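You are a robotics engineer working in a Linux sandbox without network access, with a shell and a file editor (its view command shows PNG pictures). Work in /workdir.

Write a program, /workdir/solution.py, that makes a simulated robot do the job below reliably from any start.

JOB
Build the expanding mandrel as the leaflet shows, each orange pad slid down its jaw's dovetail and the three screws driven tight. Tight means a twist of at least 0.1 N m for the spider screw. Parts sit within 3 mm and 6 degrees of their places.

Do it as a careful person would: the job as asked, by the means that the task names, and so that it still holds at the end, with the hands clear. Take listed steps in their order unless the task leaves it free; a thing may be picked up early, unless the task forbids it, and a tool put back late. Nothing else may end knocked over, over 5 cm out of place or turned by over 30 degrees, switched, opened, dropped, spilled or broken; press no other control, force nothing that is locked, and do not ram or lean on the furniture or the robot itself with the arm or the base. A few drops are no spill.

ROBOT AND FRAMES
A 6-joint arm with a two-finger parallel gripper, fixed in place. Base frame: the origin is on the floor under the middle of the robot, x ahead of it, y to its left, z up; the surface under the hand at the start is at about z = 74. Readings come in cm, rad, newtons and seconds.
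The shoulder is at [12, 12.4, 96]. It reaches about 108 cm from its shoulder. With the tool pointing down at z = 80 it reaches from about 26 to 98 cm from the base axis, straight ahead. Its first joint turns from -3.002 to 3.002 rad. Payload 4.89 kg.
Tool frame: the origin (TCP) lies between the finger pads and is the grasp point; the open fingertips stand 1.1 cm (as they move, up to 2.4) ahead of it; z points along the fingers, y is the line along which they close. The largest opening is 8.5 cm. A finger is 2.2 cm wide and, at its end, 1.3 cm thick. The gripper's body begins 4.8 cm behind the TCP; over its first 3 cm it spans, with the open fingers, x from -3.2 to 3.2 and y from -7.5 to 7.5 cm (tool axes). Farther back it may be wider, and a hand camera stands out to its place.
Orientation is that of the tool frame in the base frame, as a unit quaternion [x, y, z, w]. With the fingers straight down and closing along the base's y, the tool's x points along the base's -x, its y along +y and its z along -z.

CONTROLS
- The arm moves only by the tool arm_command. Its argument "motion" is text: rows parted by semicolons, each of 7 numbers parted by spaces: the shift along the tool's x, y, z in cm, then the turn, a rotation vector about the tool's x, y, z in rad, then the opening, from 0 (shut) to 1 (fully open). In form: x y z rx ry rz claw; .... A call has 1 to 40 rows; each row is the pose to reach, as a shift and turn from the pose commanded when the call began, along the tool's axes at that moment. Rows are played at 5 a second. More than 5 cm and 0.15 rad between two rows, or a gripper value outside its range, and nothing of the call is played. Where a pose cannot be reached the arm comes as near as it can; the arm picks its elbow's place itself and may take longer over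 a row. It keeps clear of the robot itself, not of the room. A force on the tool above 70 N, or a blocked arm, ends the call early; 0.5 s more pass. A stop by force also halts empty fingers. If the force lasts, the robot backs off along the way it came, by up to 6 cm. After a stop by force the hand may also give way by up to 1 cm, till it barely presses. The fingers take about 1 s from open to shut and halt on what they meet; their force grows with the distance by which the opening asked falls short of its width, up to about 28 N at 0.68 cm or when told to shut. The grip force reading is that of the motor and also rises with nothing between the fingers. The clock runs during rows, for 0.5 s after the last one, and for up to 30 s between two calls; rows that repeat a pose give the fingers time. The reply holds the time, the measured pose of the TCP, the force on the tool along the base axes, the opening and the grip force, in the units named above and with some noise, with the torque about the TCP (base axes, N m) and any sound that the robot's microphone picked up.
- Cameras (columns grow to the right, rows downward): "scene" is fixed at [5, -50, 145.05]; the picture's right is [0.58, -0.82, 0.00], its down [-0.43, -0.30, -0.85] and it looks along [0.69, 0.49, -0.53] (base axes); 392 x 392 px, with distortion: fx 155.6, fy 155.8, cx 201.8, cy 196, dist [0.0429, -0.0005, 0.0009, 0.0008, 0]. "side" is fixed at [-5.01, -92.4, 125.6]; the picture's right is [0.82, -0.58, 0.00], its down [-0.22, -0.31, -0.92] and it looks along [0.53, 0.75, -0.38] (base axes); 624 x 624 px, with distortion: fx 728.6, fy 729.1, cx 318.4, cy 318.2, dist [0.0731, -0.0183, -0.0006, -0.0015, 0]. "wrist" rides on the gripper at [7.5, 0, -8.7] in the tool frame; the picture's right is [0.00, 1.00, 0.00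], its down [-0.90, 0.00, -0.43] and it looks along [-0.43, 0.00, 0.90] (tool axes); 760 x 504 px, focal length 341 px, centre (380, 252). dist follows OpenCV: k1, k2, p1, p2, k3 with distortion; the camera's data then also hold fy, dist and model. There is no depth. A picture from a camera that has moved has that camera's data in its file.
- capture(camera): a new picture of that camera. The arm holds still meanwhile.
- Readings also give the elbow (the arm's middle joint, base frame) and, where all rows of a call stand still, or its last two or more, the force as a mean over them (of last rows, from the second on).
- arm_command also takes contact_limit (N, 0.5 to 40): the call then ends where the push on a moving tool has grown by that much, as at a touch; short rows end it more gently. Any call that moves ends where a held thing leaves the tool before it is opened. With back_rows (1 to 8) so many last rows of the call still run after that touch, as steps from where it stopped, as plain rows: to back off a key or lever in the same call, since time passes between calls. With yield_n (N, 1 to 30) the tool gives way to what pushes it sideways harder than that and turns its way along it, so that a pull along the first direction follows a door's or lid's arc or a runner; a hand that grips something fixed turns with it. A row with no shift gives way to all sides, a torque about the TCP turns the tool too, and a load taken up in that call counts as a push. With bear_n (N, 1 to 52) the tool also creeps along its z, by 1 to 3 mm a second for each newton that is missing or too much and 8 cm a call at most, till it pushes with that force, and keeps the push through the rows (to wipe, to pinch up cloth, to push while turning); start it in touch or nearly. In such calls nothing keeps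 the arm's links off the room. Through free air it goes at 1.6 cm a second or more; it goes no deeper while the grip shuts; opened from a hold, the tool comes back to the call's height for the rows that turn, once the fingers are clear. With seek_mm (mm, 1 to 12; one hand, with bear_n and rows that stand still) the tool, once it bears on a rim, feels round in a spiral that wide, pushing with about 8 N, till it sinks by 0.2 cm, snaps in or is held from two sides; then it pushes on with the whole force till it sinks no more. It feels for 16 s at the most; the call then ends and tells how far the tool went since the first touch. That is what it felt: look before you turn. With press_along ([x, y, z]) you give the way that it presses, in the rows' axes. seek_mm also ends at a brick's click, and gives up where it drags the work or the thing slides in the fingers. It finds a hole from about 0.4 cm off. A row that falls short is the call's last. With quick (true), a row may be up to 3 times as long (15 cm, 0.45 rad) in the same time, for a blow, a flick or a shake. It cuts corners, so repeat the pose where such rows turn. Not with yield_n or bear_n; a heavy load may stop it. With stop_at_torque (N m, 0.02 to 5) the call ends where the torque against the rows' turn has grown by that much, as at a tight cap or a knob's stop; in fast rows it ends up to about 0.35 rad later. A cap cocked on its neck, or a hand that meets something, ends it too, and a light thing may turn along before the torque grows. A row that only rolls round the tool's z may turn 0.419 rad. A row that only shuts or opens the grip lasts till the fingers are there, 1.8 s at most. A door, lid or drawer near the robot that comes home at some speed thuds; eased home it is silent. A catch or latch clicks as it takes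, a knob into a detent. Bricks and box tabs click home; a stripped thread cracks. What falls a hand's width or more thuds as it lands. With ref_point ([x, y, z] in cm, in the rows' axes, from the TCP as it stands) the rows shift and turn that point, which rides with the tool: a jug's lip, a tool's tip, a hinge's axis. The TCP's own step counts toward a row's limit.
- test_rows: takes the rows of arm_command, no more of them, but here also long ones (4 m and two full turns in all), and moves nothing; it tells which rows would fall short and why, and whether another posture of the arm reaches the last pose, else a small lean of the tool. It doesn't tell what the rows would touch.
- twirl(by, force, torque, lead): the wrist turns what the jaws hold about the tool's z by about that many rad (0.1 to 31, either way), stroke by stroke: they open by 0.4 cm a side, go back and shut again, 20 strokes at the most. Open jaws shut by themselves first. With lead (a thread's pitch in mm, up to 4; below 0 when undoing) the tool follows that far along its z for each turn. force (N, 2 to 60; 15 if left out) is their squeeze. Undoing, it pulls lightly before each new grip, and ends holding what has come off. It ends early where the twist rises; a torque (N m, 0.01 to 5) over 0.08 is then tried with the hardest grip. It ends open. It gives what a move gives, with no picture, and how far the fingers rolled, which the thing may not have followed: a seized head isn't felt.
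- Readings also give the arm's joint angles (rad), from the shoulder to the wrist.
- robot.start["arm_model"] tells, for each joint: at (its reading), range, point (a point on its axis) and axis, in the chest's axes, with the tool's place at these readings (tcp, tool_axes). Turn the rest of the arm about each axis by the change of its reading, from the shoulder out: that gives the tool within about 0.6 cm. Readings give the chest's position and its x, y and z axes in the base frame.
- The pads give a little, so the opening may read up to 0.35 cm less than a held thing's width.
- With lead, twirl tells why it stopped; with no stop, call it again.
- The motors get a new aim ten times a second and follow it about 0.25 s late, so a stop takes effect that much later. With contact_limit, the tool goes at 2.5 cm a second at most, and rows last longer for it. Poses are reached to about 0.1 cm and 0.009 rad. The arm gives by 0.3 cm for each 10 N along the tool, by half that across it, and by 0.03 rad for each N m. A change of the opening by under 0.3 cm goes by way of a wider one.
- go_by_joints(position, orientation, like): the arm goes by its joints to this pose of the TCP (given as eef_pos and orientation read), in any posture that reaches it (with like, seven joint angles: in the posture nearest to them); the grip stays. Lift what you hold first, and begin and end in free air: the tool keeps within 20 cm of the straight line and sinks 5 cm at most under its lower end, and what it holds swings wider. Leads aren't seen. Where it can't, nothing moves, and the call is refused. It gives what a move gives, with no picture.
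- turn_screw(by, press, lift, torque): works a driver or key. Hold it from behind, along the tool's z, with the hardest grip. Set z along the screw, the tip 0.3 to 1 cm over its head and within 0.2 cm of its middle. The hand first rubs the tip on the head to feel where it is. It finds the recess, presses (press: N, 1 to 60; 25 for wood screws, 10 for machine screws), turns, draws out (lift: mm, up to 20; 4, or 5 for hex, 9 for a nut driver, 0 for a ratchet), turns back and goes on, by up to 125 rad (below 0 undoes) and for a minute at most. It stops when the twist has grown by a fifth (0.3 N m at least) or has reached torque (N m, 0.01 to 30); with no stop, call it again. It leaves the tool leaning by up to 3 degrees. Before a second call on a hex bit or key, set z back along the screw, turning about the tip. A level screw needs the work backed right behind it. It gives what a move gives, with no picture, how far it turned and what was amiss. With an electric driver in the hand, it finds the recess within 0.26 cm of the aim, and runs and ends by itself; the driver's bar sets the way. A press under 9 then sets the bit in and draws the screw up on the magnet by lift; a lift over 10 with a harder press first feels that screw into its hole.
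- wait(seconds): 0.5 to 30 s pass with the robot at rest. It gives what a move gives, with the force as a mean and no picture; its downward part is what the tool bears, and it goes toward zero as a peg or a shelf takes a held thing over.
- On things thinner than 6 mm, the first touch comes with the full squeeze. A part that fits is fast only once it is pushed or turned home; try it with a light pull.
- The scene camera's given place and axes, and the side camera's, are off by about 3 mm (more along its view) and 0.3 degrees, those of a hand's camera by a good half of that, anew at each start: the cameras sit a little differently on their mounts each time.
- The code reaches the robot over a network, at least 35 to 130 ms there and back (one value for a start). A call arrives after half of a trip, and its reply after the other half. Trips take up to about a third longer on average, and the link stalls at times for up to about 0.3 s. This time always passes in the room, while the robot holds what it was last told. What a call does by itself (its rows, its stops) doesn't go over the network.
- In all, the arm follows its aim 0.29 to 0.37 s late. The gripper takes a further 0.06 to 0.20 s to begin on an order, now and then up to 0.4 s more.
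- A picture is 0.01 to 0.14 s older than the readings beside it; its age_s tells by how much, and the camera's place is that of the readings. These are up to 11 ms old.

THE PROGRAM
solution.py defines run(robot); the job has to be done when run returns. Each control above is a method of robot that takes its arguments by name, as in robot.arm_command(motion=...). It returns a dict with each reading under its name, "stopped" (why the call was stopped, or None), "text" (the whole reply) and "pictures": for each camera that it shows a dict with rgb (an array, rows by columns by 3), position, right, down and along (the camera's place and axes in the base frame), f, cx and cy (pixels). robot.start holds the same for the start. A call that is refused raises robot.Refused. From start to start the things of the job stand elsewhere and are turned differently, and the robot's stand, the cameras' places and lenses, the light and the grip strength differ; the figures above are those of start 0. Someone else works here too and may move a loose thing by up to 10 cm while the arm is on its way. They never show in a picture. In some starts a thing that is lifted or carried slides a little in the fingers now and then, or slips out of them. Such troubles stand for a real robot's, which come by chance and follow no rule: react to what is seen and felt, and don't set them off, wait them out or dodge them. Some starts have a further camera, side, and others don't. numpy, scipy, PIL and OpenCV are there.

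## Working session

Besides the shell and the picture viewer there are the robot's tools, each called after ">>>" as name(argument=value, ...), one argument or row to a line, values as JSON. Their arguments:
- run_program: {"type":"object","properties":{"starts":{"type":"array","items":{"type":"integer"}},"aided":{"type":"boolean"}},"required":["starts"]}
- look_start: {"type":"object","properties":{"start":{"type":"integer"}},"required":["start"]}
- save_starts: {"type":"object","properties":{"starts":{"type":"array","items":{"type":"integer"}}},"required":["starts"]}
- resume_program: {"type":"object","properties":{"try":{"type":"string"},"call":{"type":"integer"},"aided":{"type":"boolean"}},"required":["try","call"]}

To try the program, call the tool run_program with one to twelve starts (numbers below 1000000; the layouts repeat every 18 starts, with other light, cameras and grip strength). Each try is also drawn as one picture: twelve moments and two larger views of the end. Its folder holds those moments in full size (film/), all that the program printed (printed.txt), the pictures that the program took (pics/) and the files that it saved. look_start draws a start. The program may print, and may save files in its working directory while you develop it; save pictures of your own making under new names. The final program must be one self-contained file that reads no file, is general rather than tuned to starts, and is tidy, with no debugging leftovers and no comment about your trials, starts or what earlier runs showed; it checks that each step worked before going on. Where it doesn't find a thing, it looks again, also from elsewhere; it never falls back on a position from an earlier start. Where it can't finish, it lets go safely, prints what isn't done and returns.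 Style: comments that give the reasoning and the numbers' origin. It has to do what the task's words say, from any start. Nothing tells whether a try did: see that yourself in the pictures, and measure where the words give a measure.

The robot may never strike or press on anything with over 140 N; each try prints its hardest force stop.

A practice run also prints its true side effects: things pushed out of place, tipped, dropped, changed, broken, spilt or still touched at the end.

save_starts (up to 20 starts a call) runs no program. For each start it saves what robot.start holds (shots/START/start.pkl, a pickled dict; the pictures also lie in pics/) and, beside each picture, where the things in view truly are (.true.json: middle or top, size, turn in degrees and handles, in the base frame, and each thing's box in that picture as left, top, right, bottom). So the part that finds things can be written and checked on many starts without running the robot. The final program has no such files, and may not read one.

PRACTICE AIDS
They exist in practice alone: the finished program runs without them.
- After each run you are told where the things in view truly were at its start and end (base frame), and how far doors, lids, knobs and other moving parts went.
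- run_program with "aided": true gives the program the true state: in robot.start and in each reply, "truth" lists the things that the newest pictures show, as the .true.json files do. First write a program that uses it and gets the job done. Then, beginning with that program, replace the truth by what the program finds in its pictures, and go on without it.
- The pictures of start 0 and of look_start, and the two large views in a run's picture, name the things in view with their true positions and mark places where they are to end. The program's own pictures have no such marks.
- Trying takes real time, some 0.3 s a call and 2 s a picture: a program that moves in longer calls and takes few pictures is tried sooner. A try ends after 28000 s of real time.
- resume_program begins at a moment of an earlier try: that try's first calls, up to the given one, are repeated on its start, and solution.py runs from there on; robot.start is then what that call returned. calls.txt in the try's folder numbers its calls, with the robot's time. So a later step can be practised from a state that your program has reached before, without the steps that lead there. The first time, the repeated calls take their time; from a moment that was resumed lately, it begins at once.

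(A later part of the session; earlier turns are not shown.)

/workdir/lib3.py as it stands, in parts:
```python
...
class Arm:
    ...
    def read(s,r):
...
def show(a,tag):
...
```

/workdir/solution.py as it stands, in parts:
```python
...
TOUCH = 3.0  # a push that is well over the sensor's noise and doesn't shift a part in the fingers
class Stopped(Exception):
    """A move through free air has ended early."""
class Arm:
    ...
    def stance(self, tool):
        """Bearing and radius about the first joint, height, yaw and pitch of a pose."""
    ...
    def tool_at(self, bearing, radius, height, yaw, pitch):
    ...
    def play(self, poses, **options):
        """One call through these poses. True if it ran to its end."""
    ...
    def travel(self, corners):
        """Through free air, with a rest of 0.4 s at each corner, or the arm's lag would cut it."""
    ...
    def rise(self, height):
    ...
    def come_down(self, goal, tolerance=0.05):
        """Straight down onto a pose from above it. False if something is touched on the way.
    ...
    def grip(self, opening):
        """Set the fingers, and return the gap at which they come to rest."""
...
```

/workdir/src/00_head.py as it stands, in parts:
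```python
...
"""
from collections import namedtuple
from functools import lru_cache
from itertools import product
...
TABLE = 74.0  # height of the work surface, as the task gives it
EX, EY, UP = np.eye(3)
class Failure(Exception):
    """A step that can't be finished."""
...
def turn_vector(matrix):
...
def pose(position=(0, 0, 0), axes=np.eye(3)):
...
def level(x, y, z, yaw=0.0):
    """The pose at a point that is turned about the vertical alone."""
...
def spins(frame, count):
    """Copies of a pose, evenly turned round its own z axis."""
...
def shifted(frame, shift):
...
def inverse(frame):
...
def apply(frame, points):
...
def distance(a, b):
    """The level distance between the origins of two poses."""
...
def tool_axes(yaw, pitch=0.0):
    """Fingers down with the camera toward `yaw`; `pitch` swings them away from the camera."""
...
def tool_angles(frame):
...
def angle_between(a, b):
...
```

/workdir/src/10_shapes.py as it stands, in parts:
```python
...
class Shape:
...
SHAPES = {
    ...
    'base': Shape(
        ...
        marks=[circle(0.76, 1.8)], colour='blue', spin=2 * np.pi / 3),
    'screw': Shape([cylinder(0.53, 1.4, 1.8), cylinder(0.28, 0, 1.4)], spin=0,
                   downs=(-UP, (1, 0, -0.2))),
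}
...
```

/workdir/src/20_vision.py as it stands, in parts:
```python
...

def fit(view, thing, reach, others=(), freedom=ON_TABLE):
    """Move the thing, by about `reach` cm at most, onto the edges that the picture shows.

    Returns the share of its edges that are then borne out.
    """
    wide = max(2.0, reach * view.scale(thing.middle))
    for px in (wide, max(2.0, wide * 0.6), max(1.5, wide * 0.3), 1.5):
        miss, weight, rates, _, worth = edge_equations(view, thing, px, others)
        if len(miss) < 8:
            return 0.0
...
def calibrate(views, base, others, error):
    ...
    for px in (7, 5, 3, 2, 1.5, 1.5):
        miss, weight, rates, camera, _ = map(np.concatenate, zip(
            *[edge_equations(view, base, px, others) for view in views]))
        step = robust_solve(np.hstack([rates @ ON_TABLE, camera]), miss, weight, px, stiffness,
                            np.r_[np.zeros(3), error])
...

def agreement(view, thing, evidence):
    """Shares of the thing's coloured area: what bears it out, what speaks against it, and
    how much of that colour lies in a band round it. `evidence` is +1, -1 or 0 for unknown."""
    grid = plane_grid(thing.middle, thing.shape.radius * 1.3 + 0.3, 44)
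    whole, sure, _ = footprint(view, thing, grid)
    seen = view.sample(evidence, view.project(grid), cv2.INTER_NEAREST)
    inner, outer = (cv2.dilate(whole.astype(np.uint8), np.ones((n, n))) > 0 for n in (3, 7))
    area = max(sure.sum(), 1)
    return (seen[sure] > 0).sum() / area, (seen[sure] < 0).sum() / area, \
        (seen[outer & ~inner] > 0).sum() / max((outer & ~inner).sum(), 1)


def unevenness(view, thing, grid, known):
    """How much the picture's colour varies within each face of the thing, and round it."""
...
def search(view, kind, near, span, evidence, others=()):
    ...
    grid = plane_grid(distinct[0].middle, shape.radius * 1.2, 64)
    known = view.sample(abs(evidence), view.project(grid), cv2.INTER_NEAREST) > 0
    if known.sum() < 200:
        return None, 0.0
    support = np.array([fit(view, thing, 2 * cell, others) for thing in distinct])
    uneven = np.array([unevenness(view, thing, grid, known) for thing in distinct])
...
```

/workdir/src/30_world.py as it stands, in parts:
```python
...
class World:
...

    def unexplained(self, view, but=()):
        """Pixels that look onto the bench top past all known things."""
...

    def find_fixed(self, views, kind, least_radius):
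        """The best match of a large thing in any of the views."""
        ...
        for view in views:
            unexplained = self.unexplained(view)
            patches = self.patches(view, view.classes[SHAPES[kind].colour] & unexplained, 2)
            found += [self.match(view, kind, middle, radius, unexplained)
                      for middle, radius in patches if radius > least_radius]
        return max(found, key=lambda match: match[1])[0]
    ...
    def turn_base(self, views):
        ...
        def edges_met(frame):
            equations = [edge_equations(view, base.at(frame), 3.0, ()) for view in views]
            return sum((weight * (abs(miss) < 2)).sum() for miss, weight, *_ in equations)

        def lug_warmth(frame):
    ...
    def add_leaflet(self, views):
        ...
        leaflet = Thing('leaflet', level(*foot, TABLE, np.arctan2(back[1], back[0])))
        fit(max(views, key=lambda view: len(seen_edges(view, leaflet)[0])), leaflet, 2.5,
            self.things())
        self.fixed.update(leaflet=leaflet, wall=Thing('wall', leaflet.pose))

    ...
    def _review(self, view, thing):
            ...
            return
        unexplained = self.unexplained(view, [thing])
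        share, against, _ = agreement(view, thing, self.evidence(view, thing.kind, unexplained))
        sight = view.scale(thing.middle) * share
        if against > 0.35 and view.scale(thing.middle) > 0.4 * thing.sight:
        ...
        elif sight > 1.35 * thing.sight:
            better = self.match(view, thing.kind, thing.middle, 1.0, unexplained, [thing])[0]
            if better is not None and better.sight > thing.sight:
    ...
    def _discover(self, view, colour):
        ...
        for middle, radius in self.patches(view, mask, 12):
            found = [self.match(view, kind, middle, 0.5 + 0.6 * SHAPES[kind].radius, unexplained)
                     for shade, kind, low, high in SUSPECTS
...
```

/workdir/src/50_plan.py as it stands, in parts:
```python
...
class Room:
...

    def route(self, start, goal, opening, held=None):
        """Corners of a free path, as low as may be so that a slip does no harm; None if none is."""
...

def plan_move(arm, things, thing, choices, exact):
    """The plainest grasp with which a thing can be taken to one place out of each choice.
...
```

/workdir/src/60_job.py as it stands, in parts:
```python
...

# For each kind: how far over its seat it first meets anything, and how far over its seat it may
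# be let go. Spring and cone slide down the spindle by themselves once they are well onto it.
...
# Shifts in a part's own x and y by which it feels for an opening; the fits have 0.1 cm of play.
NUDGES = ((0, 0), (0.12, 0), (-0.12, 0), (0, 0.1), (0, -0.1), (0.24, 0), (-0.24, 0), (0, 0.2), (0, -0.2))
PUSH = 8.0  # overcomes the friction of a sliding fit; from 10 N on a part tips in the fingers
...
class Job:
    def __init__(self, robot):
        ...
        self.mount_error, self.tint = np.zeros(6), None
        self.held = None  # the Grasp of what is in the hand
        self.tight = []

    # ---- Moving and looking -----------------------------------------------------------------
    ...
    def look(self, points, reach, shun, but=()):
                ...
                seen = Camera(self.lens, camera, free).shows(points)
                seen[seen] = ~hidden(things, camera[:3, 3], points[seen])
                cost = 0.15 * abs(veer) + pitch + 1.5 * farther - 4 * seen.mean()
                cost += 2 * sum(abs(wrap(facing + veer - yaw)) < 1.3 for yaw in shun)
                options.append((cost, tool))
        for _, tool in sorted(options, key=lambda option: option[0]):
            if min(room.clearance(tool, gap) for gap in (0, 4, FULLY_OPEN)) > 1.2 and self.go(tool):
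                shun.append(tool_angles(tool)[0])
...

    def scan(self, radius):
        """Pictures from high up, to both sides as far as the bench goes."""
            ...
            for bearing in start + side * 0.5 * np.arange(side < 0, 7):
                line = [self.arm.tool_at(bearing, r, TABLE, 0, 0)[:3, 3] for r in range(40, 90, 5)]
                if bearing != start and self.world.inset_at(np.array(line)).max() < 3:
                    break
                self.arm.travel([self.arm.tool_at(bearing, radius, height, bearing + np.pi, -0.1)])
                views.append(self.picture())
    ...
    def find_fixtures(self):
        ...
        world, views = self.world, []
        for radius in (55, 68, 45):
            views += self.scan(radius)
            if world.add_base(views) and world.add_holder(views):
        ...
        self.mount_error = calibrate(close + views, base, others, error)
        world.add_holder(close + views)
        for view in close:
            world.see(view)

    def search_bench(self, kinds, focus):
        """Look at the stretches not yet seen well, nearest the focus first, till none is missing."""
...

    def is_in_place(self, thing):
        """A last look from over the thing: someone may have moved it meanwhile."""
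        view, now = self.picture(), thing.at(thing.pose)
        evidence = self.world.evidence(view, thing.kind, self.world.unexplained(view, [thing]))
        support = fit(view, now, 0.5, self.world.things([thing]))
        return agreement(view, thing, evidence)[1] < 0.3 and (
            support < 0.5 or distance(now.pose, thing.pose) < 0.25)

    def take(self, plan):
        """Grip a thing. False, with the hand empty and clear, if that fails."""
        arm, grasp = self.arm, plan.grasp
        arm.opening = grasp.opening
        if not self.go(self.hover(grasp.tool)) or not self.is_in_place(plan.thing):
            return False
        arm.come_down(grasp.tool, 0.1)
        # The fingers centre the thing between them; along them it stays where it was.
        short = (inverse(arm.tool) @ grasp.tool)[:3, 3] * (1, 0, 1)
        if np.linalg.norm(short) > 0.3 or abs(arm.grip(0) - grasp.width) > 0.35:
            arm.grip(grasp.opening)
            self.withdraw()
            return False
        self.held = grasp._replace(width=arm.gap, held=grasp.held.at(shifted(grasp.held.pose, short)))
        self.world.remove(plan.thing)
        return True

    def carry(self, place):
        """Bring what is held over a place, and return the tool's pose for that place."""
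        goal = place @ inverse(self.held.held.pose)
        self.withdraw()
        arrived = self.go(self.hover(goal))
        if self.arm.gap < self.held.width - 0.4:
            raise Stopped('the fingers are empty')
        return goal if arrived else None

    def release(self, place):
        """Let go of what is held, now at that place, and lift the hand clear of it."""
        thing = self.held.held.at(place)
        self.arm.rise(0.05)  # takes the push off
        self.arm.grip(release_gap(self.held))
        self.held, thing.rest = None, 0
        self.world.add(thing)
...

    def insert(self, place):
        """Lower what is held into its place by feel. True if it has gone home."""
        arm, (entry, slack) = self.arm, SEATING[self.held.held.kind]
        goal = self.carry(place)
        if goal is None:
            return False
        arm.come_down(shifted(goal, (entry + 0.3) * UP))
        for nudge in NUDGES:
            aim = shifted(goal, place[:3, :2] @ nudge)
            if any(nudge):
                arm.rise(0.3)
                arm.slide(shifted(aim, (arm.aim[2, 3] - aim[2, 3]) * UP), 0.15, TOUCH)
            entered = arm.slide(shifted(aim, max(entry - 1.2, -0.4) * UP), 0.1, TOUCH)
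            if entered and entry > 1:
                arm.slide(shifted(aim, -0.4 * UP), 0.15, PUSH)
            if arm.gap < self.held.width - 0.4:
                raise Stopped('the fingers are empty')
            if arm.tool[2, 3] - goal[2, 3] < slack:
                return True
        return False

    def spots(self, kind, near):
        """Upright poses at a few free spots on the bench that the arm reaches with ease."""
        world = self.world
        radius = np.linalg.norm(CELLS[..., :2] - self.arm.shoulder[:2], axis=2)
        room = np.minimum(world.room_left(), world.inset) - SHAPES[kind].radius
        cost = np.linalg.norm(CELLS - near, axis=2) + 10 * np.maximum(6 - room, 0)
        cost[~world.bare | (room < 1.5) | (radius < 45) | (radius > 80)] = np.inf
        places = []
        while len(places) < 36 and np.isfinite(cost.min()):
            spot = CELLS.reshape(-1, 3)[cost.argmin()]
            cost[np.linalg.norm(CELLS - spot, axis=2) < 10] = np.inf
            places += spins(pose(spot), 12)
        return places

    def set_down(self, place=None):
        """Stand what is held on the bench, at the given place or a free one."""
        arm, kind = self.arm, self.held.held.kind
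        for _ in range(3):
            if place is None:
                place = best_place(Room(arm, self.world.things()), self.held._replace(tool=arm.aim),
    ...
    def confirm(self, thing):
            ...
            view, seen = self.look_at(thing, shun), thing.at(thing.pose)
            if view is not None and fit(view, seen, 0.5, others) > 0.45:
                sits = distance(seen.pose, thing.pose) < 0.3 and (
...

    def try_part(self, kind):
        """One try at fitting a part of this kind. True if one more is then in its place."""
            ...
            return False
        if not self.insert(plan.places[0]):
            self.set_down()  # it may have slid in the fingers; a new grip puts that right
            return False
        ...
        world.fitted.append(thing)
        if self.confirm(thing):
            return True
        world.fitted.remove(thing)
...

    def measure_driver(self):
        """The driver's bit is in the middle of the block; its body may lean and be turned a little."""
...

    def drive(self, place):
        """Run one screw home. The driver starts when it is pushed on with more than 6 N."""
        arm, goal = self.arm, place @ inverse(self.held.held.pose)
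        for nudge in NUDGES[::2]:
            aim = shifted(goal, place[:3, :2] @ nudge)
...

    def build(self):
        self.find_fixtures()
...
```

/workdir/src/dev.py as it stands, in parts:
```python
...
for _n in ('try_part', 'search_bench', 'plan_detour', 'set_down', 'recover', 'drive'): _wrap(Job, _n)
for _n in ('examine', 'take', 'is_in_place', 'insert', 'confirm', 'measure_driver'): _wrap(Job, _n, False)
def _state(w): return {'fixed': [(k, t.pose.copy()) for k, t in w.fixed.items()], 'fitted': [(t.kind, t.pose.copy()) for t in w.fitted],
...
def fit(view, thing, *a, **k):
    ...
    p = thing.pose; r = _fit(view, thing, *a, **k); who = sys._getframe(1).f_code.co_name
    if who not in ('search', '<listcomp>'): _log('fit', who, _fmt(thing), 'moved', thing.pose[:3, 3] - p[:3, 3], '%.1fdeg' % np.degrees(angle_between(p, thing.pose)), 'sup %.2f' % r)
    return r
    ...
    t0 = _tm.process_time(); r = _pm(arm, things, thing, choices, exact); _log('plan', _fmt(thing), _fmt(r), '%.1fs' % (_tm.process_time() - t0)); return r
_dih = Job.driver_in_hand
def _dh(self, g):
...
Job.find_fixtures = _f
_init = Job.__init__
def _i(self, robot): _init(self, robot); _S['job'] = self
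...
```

View /workdir/tmp/a.png

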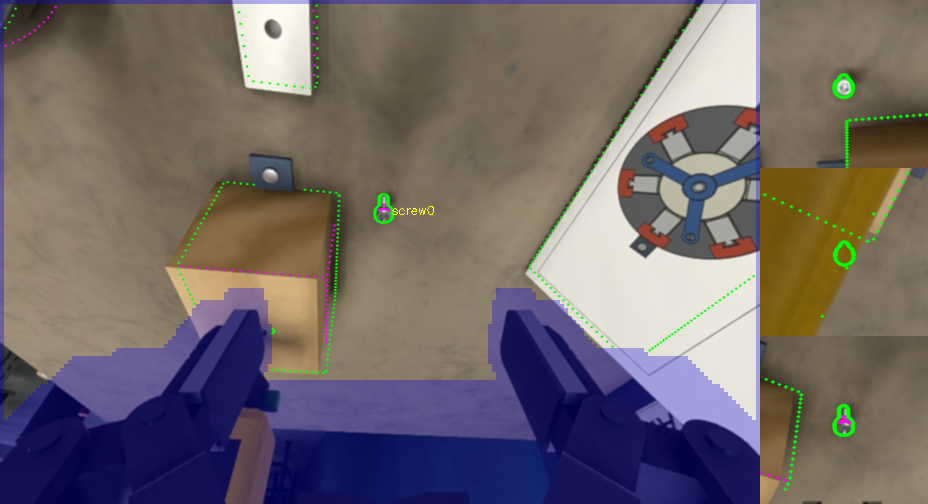

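```bash
cd /workdir/tmp; python3 - <<'E'
from ed import *
# colours that a shape may show; multi-view fit; shares of what is not masked
sub('20_vision.py','''def fit(view, thing, reach, others=(), freedom=ON_TABLE):
    """Move the thing, by about `reach` cm at most, onto the edges that the picture shows.

    Returns the share of its edges that are then borne out.
    """
    wide = max(2.0, reach * view.scale(thing.middle))
    for px in (wide, max(2.0, wide * 0.6), max(1.5, wide * 0.3), 1.5):
        miss, weight, rates, _, worth = edge_equations(view, thing, px, others)
''','''def all_equations(views, thing, reach, others):
    return map(np.concatenate, zip(*[edge_equations(view, thing, reach, others) for view in views]))


def fit(views, thing, reach, others=(), freedom=ON_TABLE):
    """Move the thing, by about `reach` cm at most, onto the edges that the pictures show.

    Returns the share of its edges that are then borne out.
    """
    wide = max(2.0, reach * max(view.scale(thing.middle) for view in views))
    for px in (wide, max(2.0, wide * 0.6), max(1.5, wide * 0.3), 1.5):
        miss, weight, rates, _, worth = all_equations(views, thing, px, others)
''')
sub('20_vision.py','''        miss, weight, rates, camera, _ = map(np.concatenate, zip(
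            *[edge_equations(view, base, px, others) for view in views]))
''','''        miss, weight, rates, camera, _ = all_equations(views, base, px, others)
''')
sub('20_vision.py','fit(view, thing, 2 * cell, others)','fit([view], thing, 2 * cell, others)')
between('20_vision.py','def agreement(','def unevenness(','''def agreement(view, thing, evidence):
    """Of the area where the thing should show its colour, the shares that bear it out, that speak
    against it and that can't tell (evidence 1, -1 and 0); and that colour's share round about."""
    grid = plane_grid(thing.middle, thing.shape.radius * 1.3 + 0.3, 44)
    whole, sure, _ = footprint(view, thing, grid)
    seen = view.sample(evidence, view.project(grid), cv2.INTER_NEAREST)
    inner, outer = (cv2.dilate(whole.astype(np.uint8), np.ones((n, n))) > 0 for n in (3, 7))
    return [part[area].sum() / max(area.sum(), 1) for part, area in (
        (seen == 1, sure), (seen == -1, sure), (seen == 0, sure), (seen == 1, outer & ~inner))]


''')
f='30_world.py'
between(f,'    def unexplained(','    def find_fixed(','''    def evidence(self, view, colour, but=()):
        """For each pixel: 1 where it has that colour, -1 on bare bench, and -0.01 on anything else;
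        but 0 off the bench and where a known thing may account for that colour."""
        on_bench = self.inset_at(view.on_plane(view.pixel_grid(4), TABLE)) > 1
        on_bench = cv2.resize(np.uint8(on_bench), view.free.shape[::-1]) > 0
        # Any thing may glint grey; the leaflet and the driver have many colours.
        alike = [thing for thing in self.things(but) if colour in ('grey', thing.shape.colour)
                 or thing.kind in ('leaflet', 'driver')]
        values = np.select([view.classes[colour], view.classes['table']], [1, -1], -0.01)
        return np.float32(values * (view.free & on_bench & ~view.cover(alike, 0.25)))

    def match(self, view, kind, near, span, evidence, but=()):
        """A thing of that kind near a point and its merit, if the view bears one out."""
        thing, support = search(view, kind, near, span, evidence, self.things(but))
        if thing is None:
            return None, 0.0
        share, against, masked, spill = agreement(view, thing, evidence)
        thing.sight = view.scale(thing.middle) * share * min(1.0, support + 0.3)
        sound = share > max(0.3, 0.55 * (1 - masked)) and against < 0.25 * (1 - masked) \\
            and spill < 0.3 and support > 0.4 + 0.4 * masked
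        return (thing, support + share - against - 2 * spill) if sound else (None, 0.0)

''')
sub(f,'''            unexplained = self.unexplained(view)
            patches = self.patches(view, view.classes[SHAPES[kind].colour] & unexplained, 2)
            found += [self.match(view, kind, middle, radius, unexplained)
                      for middle, radius in patches if radius > least_radius]''','''            evidence = self.evidence(view, SHAPES[kind].colour)
            found += [self.match(view, kind, middle, radius, evidence)
                      for middle, radius in self.patches(view, evidence > 0, 2)
                      if radius > least_radius]''')
sub(f,'''            equations = [edge_equations(view, base.at(frame), 3.0, ()) for view in views]
            return sum((weight * (abs(miss) < 2)).sum() for miss, weight, *_ in equations)
''','''            miss, weight, *_ = all_equations(views, base.at(frame), 3.0, ())
            return weight[abs(miss) < 2].sum()
''')
sub(f,'''        fit(max(views, key=lambda view: len(seen_edges(view, leaflet)[0])), leaflet, 2.5,
            self.things())
''','''        fit(views, leaflet, 2.5, self.things())
''')
sub(f,'''        unexplained = self.unexplained(view, [thing])
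        share, against, _ = agreement(view, thing, self.evidence(view, thing.kind, unexplained))
''','''        evidence = self.evidence(view, thing.shape.colour, [thing])
        share, against, _, _ = agreement(view, thing, evidence)
''')
sub(f,"1.0, unexplained, [thing])","1.0, evidence, [thing])")
sub(f,'''        unexplained = self.unexplained(view)
        mask = view.classes[colour] & unexplained
''','''        evidence = self.evidence(view, colour)
        mask = evidence > 0
''')
sub(f,"SHAPES[kind].radius, unexplained)","SHAPES[kind].radius, evidence)")
sub(f,'''                unexplained = self.unexplained(view)
                mask &= unexplained''','''                evidence = self.evidence(view, colour)
                mask &= evidence > 0''')
sub('20_vision.py',"known = view.sample(abs(evidence), view.project(grid), cv2.INTER_NEAREST) > 0","known = view.sample(abs(evidence), view.project(grid), cv2.INTER_NEAREST) == 1")
E
cat > t13.py <<'E'
exec(open('t12.py').read())
ims=[]
for run in ('021_start0','021_start1','021_start9','021_start12'):
    log=open(f'../runs/{run}/log.txt').read().split('\n'); last=None; rows=[]
    for i,l in enumerate(log):
        m=re.search(r'< examine <screw \[ *([-\d.]+) +([-\d.]+).*= (\w+)',l)
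        if not m: continue
        X=np.array([float(m[1]),float(m[2]),75]); k=i-1; ns=[]
        while 'try_part' not in log[k] and 'search_bench' not in log[k]:
            if ' pic ' in log[k]: ns.append(int(log[k].split()[2]))
            k-=1
        if last is not None and np.linalg.norm(X-last)<.5: continue
        last=X
        for n in ns[::-1]:
            v=P(run,n); w=Wd(v); w.loose=[t for t in w.loose if np.linalg.norm(t.middle-X)>1.5]; ev=w.evidence(v,'grey'); t,s=search(v,'screw',X,1,ev,w.things())
            if t is None or len(ims)>=24: continue
            a=agreement(v,t,ev); im=draw(v,[],X,2,110); v.rgb=np.dstack([ev==1,ev==-1,ev==0])*200.; im=np.vstack([im,draw(v,[t],X,2,110)])
            im=np.vstack([im,np.zeros((40,110,3),'u1')]); cv2.putText(im,'r%d s%.2f sp%.2f'%(t.rest,s,a[3]),(0,234),0,.38,(255,255,0)); cv2.putText(im,'%.2f %.2f %.2f'%tuple(a[:3]),(0,252),0,.4,(255,255,0)); ims.append(im)
sheet(ims,12); print(len(ims))
E
python3 t13.py
```

```text
24
```

View /workdir/tmp/a.png

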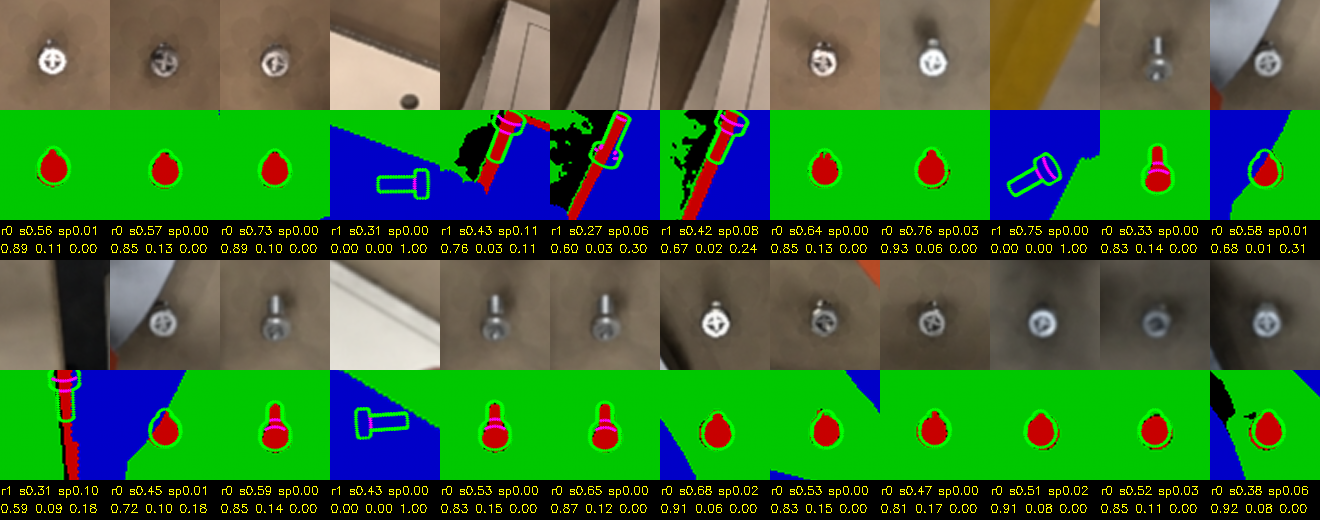

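```bash
cd /workdir/tmp; python3 - <<'E'
from ed import *
f='30_world.py'
between(f,"        sound = share > max(0.3","    def find_fixed(",'''        merit = support + share - 2 * spill  # 1.15 or more for parts, under 1 for slivers of edges
        sound = merit > 1.05 and min(share, support) > 0.3 and against < 0.25 * (1 - masked)
        return (thing, merit - against) if sound else (None, 0.0)

''')
sub('10_shapes.py',"'screw': Shape([cylinder(0.53, 1.4, 1.8), cylinder(0.28, 0, 1.4)], spin=0,\n                   downs=(-UP, (1, 0, -0.2))),",
"'screw': Shape([np.vstack([cylinder(0.53, 1.4, 1.7), circle(0.42, 1.8)]),\n                    cylinder(0.28, 0, 1.4)], spin=0, downs=(-UP, (1, 0, -0.2))),")
sub('00_head.py',"from collections import namedtuple\n","import heapq\nfrom collections import namedtuple\n")
f='50_plan.py'
between(f,"    def route(self, start, goal","def plan_move(",'''    def _over(self, start, goal, is_free):
        """Up, across and down, as low as may be so that a slip does little harm."""
        for inward, height in product((0, 15), np.arange(TABLE + 6, TABLE + 46, 3.0)):
            corners = [start, self._raised(start, height, 0, False)]
            if inward:
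                corners += [self._raised(frame, height, inward, True) for frame in (start, goal)]
            corners += [self._raised(goal, height, 0, False), goal]
            if is_free(corners):
                return corners
        return None

    def _way_out(self, tool, is_free):
        """Out of a tight spot toward the robot, by a best-first search in small steps."""
        origin, steps = self.arm.stance(tool), np.array([0.04, 3, 3, 0.3, 0.15])
        queue, tried = [(0.0, 0, (0,) * 5, [tool])], set()
        while queue and len(tried) < 600:
            _, _, node, corners = heapq.heappop(queue)
            if node not in tried and (tried.add(node) or is_free(corners[-2:])):
                if origin[1] + steps[1] * node[1] < 58:  # nearer than driver and leaflet
                    return corners
                for k, move in enumerate(np.vstack([np.eye(5, dtype=int), -np.eye(5, dtype=int)])):
                    new = node + move
                    heapq.heappush(queue, (new[1] + 0.3 * abs(new).sum(), 10 * len(tried) + k, tuple(new),
                                           corners + [self.arm.tool_at(*(origin + steps * new))]))
        return None

    def route(self, start, goal, opening, held=None):
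        """The corners of a free path; None if there is none."""
        def is_free(path):
            return self._is_free(path, opening, held, margin)

        ends = min(self.clearance(frame, opening, held) for frame in (start, goal))
        margin = np.clip(ends - 0.2, 0.1, 1.2)
        corners = self._over(start, goal, is_free)
        if corners is None:
            margin = min(margin, 0.6)
            back = self._way_out(goal, is_free)
            out = back and self._way_out(start, is_free)
            across = out and self._over(out[-1], back[-1], is_free)
            if not across:
                return None
            corners, rest = [start], out + across + back[::-1]
            while rest:  # cut out the corners that aren't needed
                k = next((k for k in range(min(len(rest) - 1, 8), 0, -1)
                          if is_free([corners[-1], rest[k]])), 0)
                corners, rest = corners + [rest[k]], rest[k + 1:]
        return [b for a, b in zip(corners, corners[1:]) if abs(a - b).max() > 0.02] or [goal]


''')
f='60_job.py'
between(f,"# For each kind: how far","NUDGES =",'''SPRING_DROP = 0.8  # the spring is let go this high, or the gripper's palm would meet the spindle
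# For each kind: how far over its seat it first meets anything, and how far over its seat it may
# be let go. Spring and cone slide down the spindle by themselves once they are well onto it.
SEATING = {'spring': (SPINDLE - PLATE - SPRING_DROP, 3.0), 'jaw': (RIM - PLATE, 0.25),
           'pad': (3.4, 1.7), 'cone': (6.3, 3.0), 'spider': (SPINDLE - POST, 0.3),
           'screw': (0.8, 0.5), 'driver': (HOLDER - 0.5, 1.5)}
# Shifts in a part's own x and y by which it feels for an opening; the fits have 0.1 cm of play.
''')
sub(f,"for r in range(40, 90, 5)]","for r in range(40, 115, 5)]")
sub(f,"    def scan(self, radius):","    def scan(self, radius, veer):")
sub(f,"self.arm.travel([self.arm.tool_at(bearing, radius, height, bearing + np.pi, -0.1)])","self.arm.travel([self.arm.tool_at(bearing, radius, height, bearing + veer, -0.1)])")
sub(f,"""        for radius in (55, 68, 45):
            views += self.scan(radius)""","""        for radius, veer in ((58, np.pi), (72, np.pi - 0.7), (48, np.pi + 0.7)):
            views += self.scan(radius, veer)""")
sub(f,"""        world.add_holder(close + views)
        for view in close:
""","""        close += self.measure_holder()
        if 'leaflet' in world.fixed:
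            fit(close + views, world.fixed['leaflet'], 1.2, world.things([world.fixed['leaflet']]))
        for view in close:
""")
sub(f,"    def search_bench(self, kinds, focus):",'''    def measure_holder(self):
        """Close pictures of the driver's block from two sides; the bit stands in its middle."""
        holder, driver, shun = self.world.fixed['holder'], self.world.fixed['driver'], []
        views = [view for view in (self.look_at(holder, shun, 1.2) for _ in range(2)) if view]
        if not views or fit(views, holder, 1.2, self.world.things([holder])) < 0.4:
            raise Failure("the driver's block can't be made out")
        driver.pose = shifted(holder.pose, 0.5 * UP)
        return views

    def search_bench(self, kinds, focus):''')
sub(f,"""                seen[seen] = ~hidden(things, camera[:3, 3], points[seen])
                cost = 0.15 * abs(veer) + pitch + 1.5 * farther - 4 * seen.mean()
""","""                seen[seen] = ~hidden(things, camera[:3, 3], points[seen])
                # A thing stands out best against the bare bench.
                backed = hidden(things, camera[:3, 3], 1.3 * points[seen] - 0.3 * camera[:3, 3])
                cost = (0.15 * abs(veer) + pitch + 1.5 * farther
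                        - (4 * seen.sum() - 0.7 * backed.sum()) / len(points))
""")
between(f,"    def is_in_place(","    def release(",'''    def is_in_place(self, thing):
        """A last look from over the thing: someone may have moved it meanwhile."""
        view, now = self.picture(), thing.at(thing.pose)
        evidence = self.world.evidence(view, thing.shape.colour, [thing])
        support = fit([view], now, 0.5, self.world.things([thing]))
        return agreement(view, thing, evidence)[1] < 0.35 and (
            support < 0.5 or distance(now.pose, thing.pose) < 0.25)

    def see_in_hand(self, guess, drops=(0.0,)):
        """The pose in the tool frame at which a picture shows what is held, and how well.

        The pads let it shift along them and swing between them; mostly it sinks.
        """
        tool, view = self.arm.tool, self.picture()
        freedom = np.kron(np.eye(2), tool[:3, :3])[:, [0, 2, 4]]
        things = [self.held.held.at(shifted(tool @ guess, -drop * UP)) for drop in drops]
        support = np.array([fit([view], thing, 0.2, freedom=freedom) for thing in things])
        best = np.argmax(support - 0.1 * np.sign(drops))
        return inverse(tool) @ things[best].pose, support[best]

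    def check_grip(self):
        """Allow for a slide in the fingers. Going by two pictures cancels the model's errors."""
        if self.arm.gap < self.held.width - 0.4:
            raise Stopped('the fingers are empty')
        before, support_before = self.grip_seen
        now, support = self.see_in_hand(before, (0.0, 0.3, 0.6, 0.9))
        held = self.held.held.at(now @ inverse(before) @ self.held.held.pose)
        slide = np.linalg.norm(held.pose[:3, 3] - self.held.held.pose[:3, 3])
        if min(support, support_before) > 0.5 and slide > 0.25:
            self.held, self.grip_seen = self.held._replace(held=held), (now, support)

    def take(self, plan):
        """Grip a thing. False, with the hand empty and clear, if that fails."""
        arm, grasp = self.arm, plan.grasp
        arm.opening = grasp.opening
        if not self.go(self.hover(grasp.tool)) or (
                plan.thing in self.world.loose and not self.is_in_place(plan.thing)):
            return False
        arm.come_down(grasp.tool, 0.1)
        # The fingers centre the thing between them; along them it stays where it was.
        short = (inverse(arm.tool) @ grasp.tool)[:3, 3] * (1, 0, 1)
        if np.linalg.norm(short) > 0.3 or abs(arm.grip(0) - grasp.width) > 0.35:
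            arm.grip(grasp.opening)
            self.withdraw()
            return False
        self.held = grasp._replace(width=arm.gap, held=grasp.held.at(shifted(grasp.held.pose, short)))
        self.grip_seen = self.see_in_hand(self.held.held.pose)
        self.world.remove(plan.thing)
        return True

    def carry(self, place):
        """Bring what is held over a place, and return the tool's pose for that place."""
        self.withdraw()
        if not self.go(self.hover(place @ inverse(self.held.held.pose))):
            return None
        self.check_grip()
        goal = place @ inverse(self.held.held.pose)
        self.arm.slide(shifted(goal, (self.arm.aim[2, 3] - goal[2, 3]) * UP), 0.2) \\
            if distance(goal, self.arm.aim) > 0.02 or angle_between(goal, self.arm.aim) > 0.005 else None
        return goal

''')
sub(f,'''        goal = place @ inverse(self.held.held.pose)
        self.arm.slide(shifted(goal, (self.arm.aim[2, 3] - goal[2, 3]) * UP), 0.2) \\
            if distance(goal, self.arm.aim) > 0.02 or angle_between(goal, self.arm.aim) > 0.005 else None
        return goal
''','''        goal = place @ inverse(self.held.held.pose)
        return goal if not slid or self.go(self.hover(goal)) else None
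''')
sub(f,"        self.check_grip()\n","        slid = self.has_slid()\n")
sub(f,"def check_grip(self):","def has_slid(self):")
sub(f,"""        if min(support, support_before) > 0.5 and slide > 0.25:
            self.held, self.grip_seen = self.held._replace(held=held), (now, support)
""","""        if min(support, support_before) < 0.5 or slide < 0.25:
            return False
        self.held, self.grip_seen = self.held._replace(held=held), (now, support)
        return True
""")
sub(f,"        self.held = None  # the Grasp of what is in the hand\n","        self.held = None  # the Grasp of what is in the hand\n        self.grip_seen = None  # what see_in_hand last gave for it\n")
between(f,"    def insert(self, place):","    def spots(",'''    def insert(self, place):
        """Lower what is held into its place by feel. How far over its seat it ends, or None."""
        arm, (entry, slack) = self.arm, SEATING[self.held.held.kind]
        goal = self.carry(place)
        if goal is None:
            return None
        arm.come_down(shifted(goal, (entry + 0.3) * UP))
        for nudge in NUDGES:
            aim = shifted(goal, place[:3, :2] @ nudge)
            if any(nudge):
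                arm.rise(goal[2, 3] + entry + 0.15 - arm.aim[2, 3])
                arm.slide(shifted(aim, (arm.aim[2, 3] - aim[2, 3]) * UP), 0.15, TOUCH)
            # A long fit is only pushed on once a light touch has found its mouth.
            if entry < 1:
                arm.slide(shifted(aim, -0.4 * UP), 0.1, TOUCH)
            elif arm.slide(shifted(aim, (entry - 0.45) * UP), 0.1, TOUCH):
                arm.slide(shifted(aim, -0.4 * UP), 0.15, PUSH)
            if arm.gap < self.held.width - 0.4:
                raise Stopped('the fingers are empty')
            if arm.tool[2, 3] - goal[2, 3] < slack:
                return arm.tool[2, 3] - goal[2, 3]
        return None

    def press_home(self, pad):
        """Push a pad down with the shut fingertips. True if its top is then where it should be."""
        arm = self.arm
        top = apply(pad.pose, (0.3, 0, 3.4 + tip_depth(0)))
        goal = pose(top, tool_axes(tool_angles(arm.aim)[0]))
        arm.opening = 0.0
        if not self.go(self.hover(shifted(goal, 1.5 * UP))):
            return False
        arm.grip(0)
        arm.slide(shifted(goal, -0.4 * UP), 0.15, PUSH)
        return abs(arm.tool[2, 3] - goal[2, 3]) < 0.25

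''')
sub(f,"fit(view, seen, 0.5, others) > 0.45","fit([view], seen, 0.5, others) > 0.45")
sub(f,"""        if not self.insert(plan.places[0]):
            self.set_down()""","""        height = self.insert(plan.places[0])
        if height is None:
            self.set_down()""")
sub(f,"        if self.confirm(thing):\n","        if (kind != 'pad' or height < 0.2 or self.press_home(thing)) and self.confirm(thing):\n")
between(f,"    def measure_driver(","    def drive(self",'')
between(f,"        for _ in range(3):\n            driver = self.measure_driver()","    def build(",'''        driver = world.fixed['driver']
        for _ in range(3):
            drawn = [shifted(driver.pose, 3 * UP)]  # with the 6 cm of any way down: out of the block
            plan = plan_move(self.arm, world.things(), driver,
                             [spins(screw, 12) for screw in screws] + [drawn], True)
            if plan is not None and self.take(plan):
                break
            self.measure_holder()
        else:
            raise Failure('the driver could not be taken')
        for place in plan.places[:3]:
            if self.drive(place):
                self.tight.append(place)
        if self.insert(driver.pose) is None:
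            raise Failure('the driver would not go back into its block')
        self.release(driver.pose)

''')
sub(f,"        arm, goal = self.arm, place @ inverse(self.held.held.pose)\n        for nudge in NUDGES[::2]:","        arm, goal = self.arm, self.carry(place)\n        for nudge in NUDGES[::2] * (goal is not None):")
f='dev.py'
between(f,"_dih = Job.driver_in_hand","_ff =",'''_sih = Job.see_in_hand
def _sh(self, g, *a):
    r = _sih(self, g, *a); _log('inhand', self.held.held.kind, 'vs guess', r[0][:3, 3] - g[:3, 3], '%.1fdeg sup %.2f' % (np.degrees(turn_vector(r[0][:3, :3] @ g[:3, :3].T)[1]), r[1])); return r
Job.see_in_hand = _sh
''')
sub(f,"'confirm', 'measure_driver')","'confirm', 'has_slid', 'press_home')")
sub(f,"'<listcomp>')","'<listcomp>', 'see_in_hand')")
sub(f,"_init = Job.__init__","""_route = Room.route
def _r(self, *a):
    t0 = _tm.process_time(); r = _route(self, *a); dt = _tm.process_time() - t0
    if r is None or dt > 1.5: _log('route', a[0][:3, 3], a[1][:3, 3], r and len(r), '%.1fs' % dt)
    return r
Room.route = _r
_init = Job.__init__""")
E
cat > t14.py <<'E'
exec(open('t12.py').read())
n=pics('021_start1',1050,1059)[-1]; v=P('021_start1',n); j=J(v); w=j.world
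t=Thing('screw',level(86.89,23.06,74)); w.loose=[x for x in w.loose if distance(x.pose,t.pose)>1]+[t]; p=plan_move(j.arm,w.things(),t,[j.places('screw')],True)
g=p.grasp; j.arm.opening=g.opening; h=j.hover(g.tool); R=j.airspace(); t0=time.time(); r=R.route(j.arm.aim,h,g.opening); print(time.time()-t0,[j.arm.stance(c).round(1).tolist() for c in r])
E
python3 t14.py; cd ..; ./build.sh dev; python3 -m pyflakes solution.py 2>&1 | head
```

```text
4.217668294906616 [[0.4, 64.4, 86.1, 2.5, 0.4], [0.3, 57.5, 90.4, -2.6, -0.2], [0.3, 78.5, 87.4, -2.6, -0.2], [0.3, 84.5, 87.4, -2.6, -0.2], [0.3, 84.5, 87.4, -2.6, -0.2]]
1842 solution.py
python3.13: No module named pyflakes
```

```bash
cd /workdir
cat > tmp/sm.sh <<'E'
#!/bin/sh
# usage: sm.sh 022_start4 -> troubles in the log
grep -E 'left the tool|(examine|take|confirm|press_home|drive|is_in_place).*= False|insert.*= None|has_slid = True|Trace|Error|heard|set_down =|route.*None|plan <.* None|blocked|reach' /workdir/runs/$1/log.txt | sed -E 's/ +/ /g; s/stopped in row [0-9]+: //; s/; the commanded pose is now the measured one//' | cut -c1-${2:-110}
E
chmod +x tmp/sm.sh
```

```text
(no output)
```

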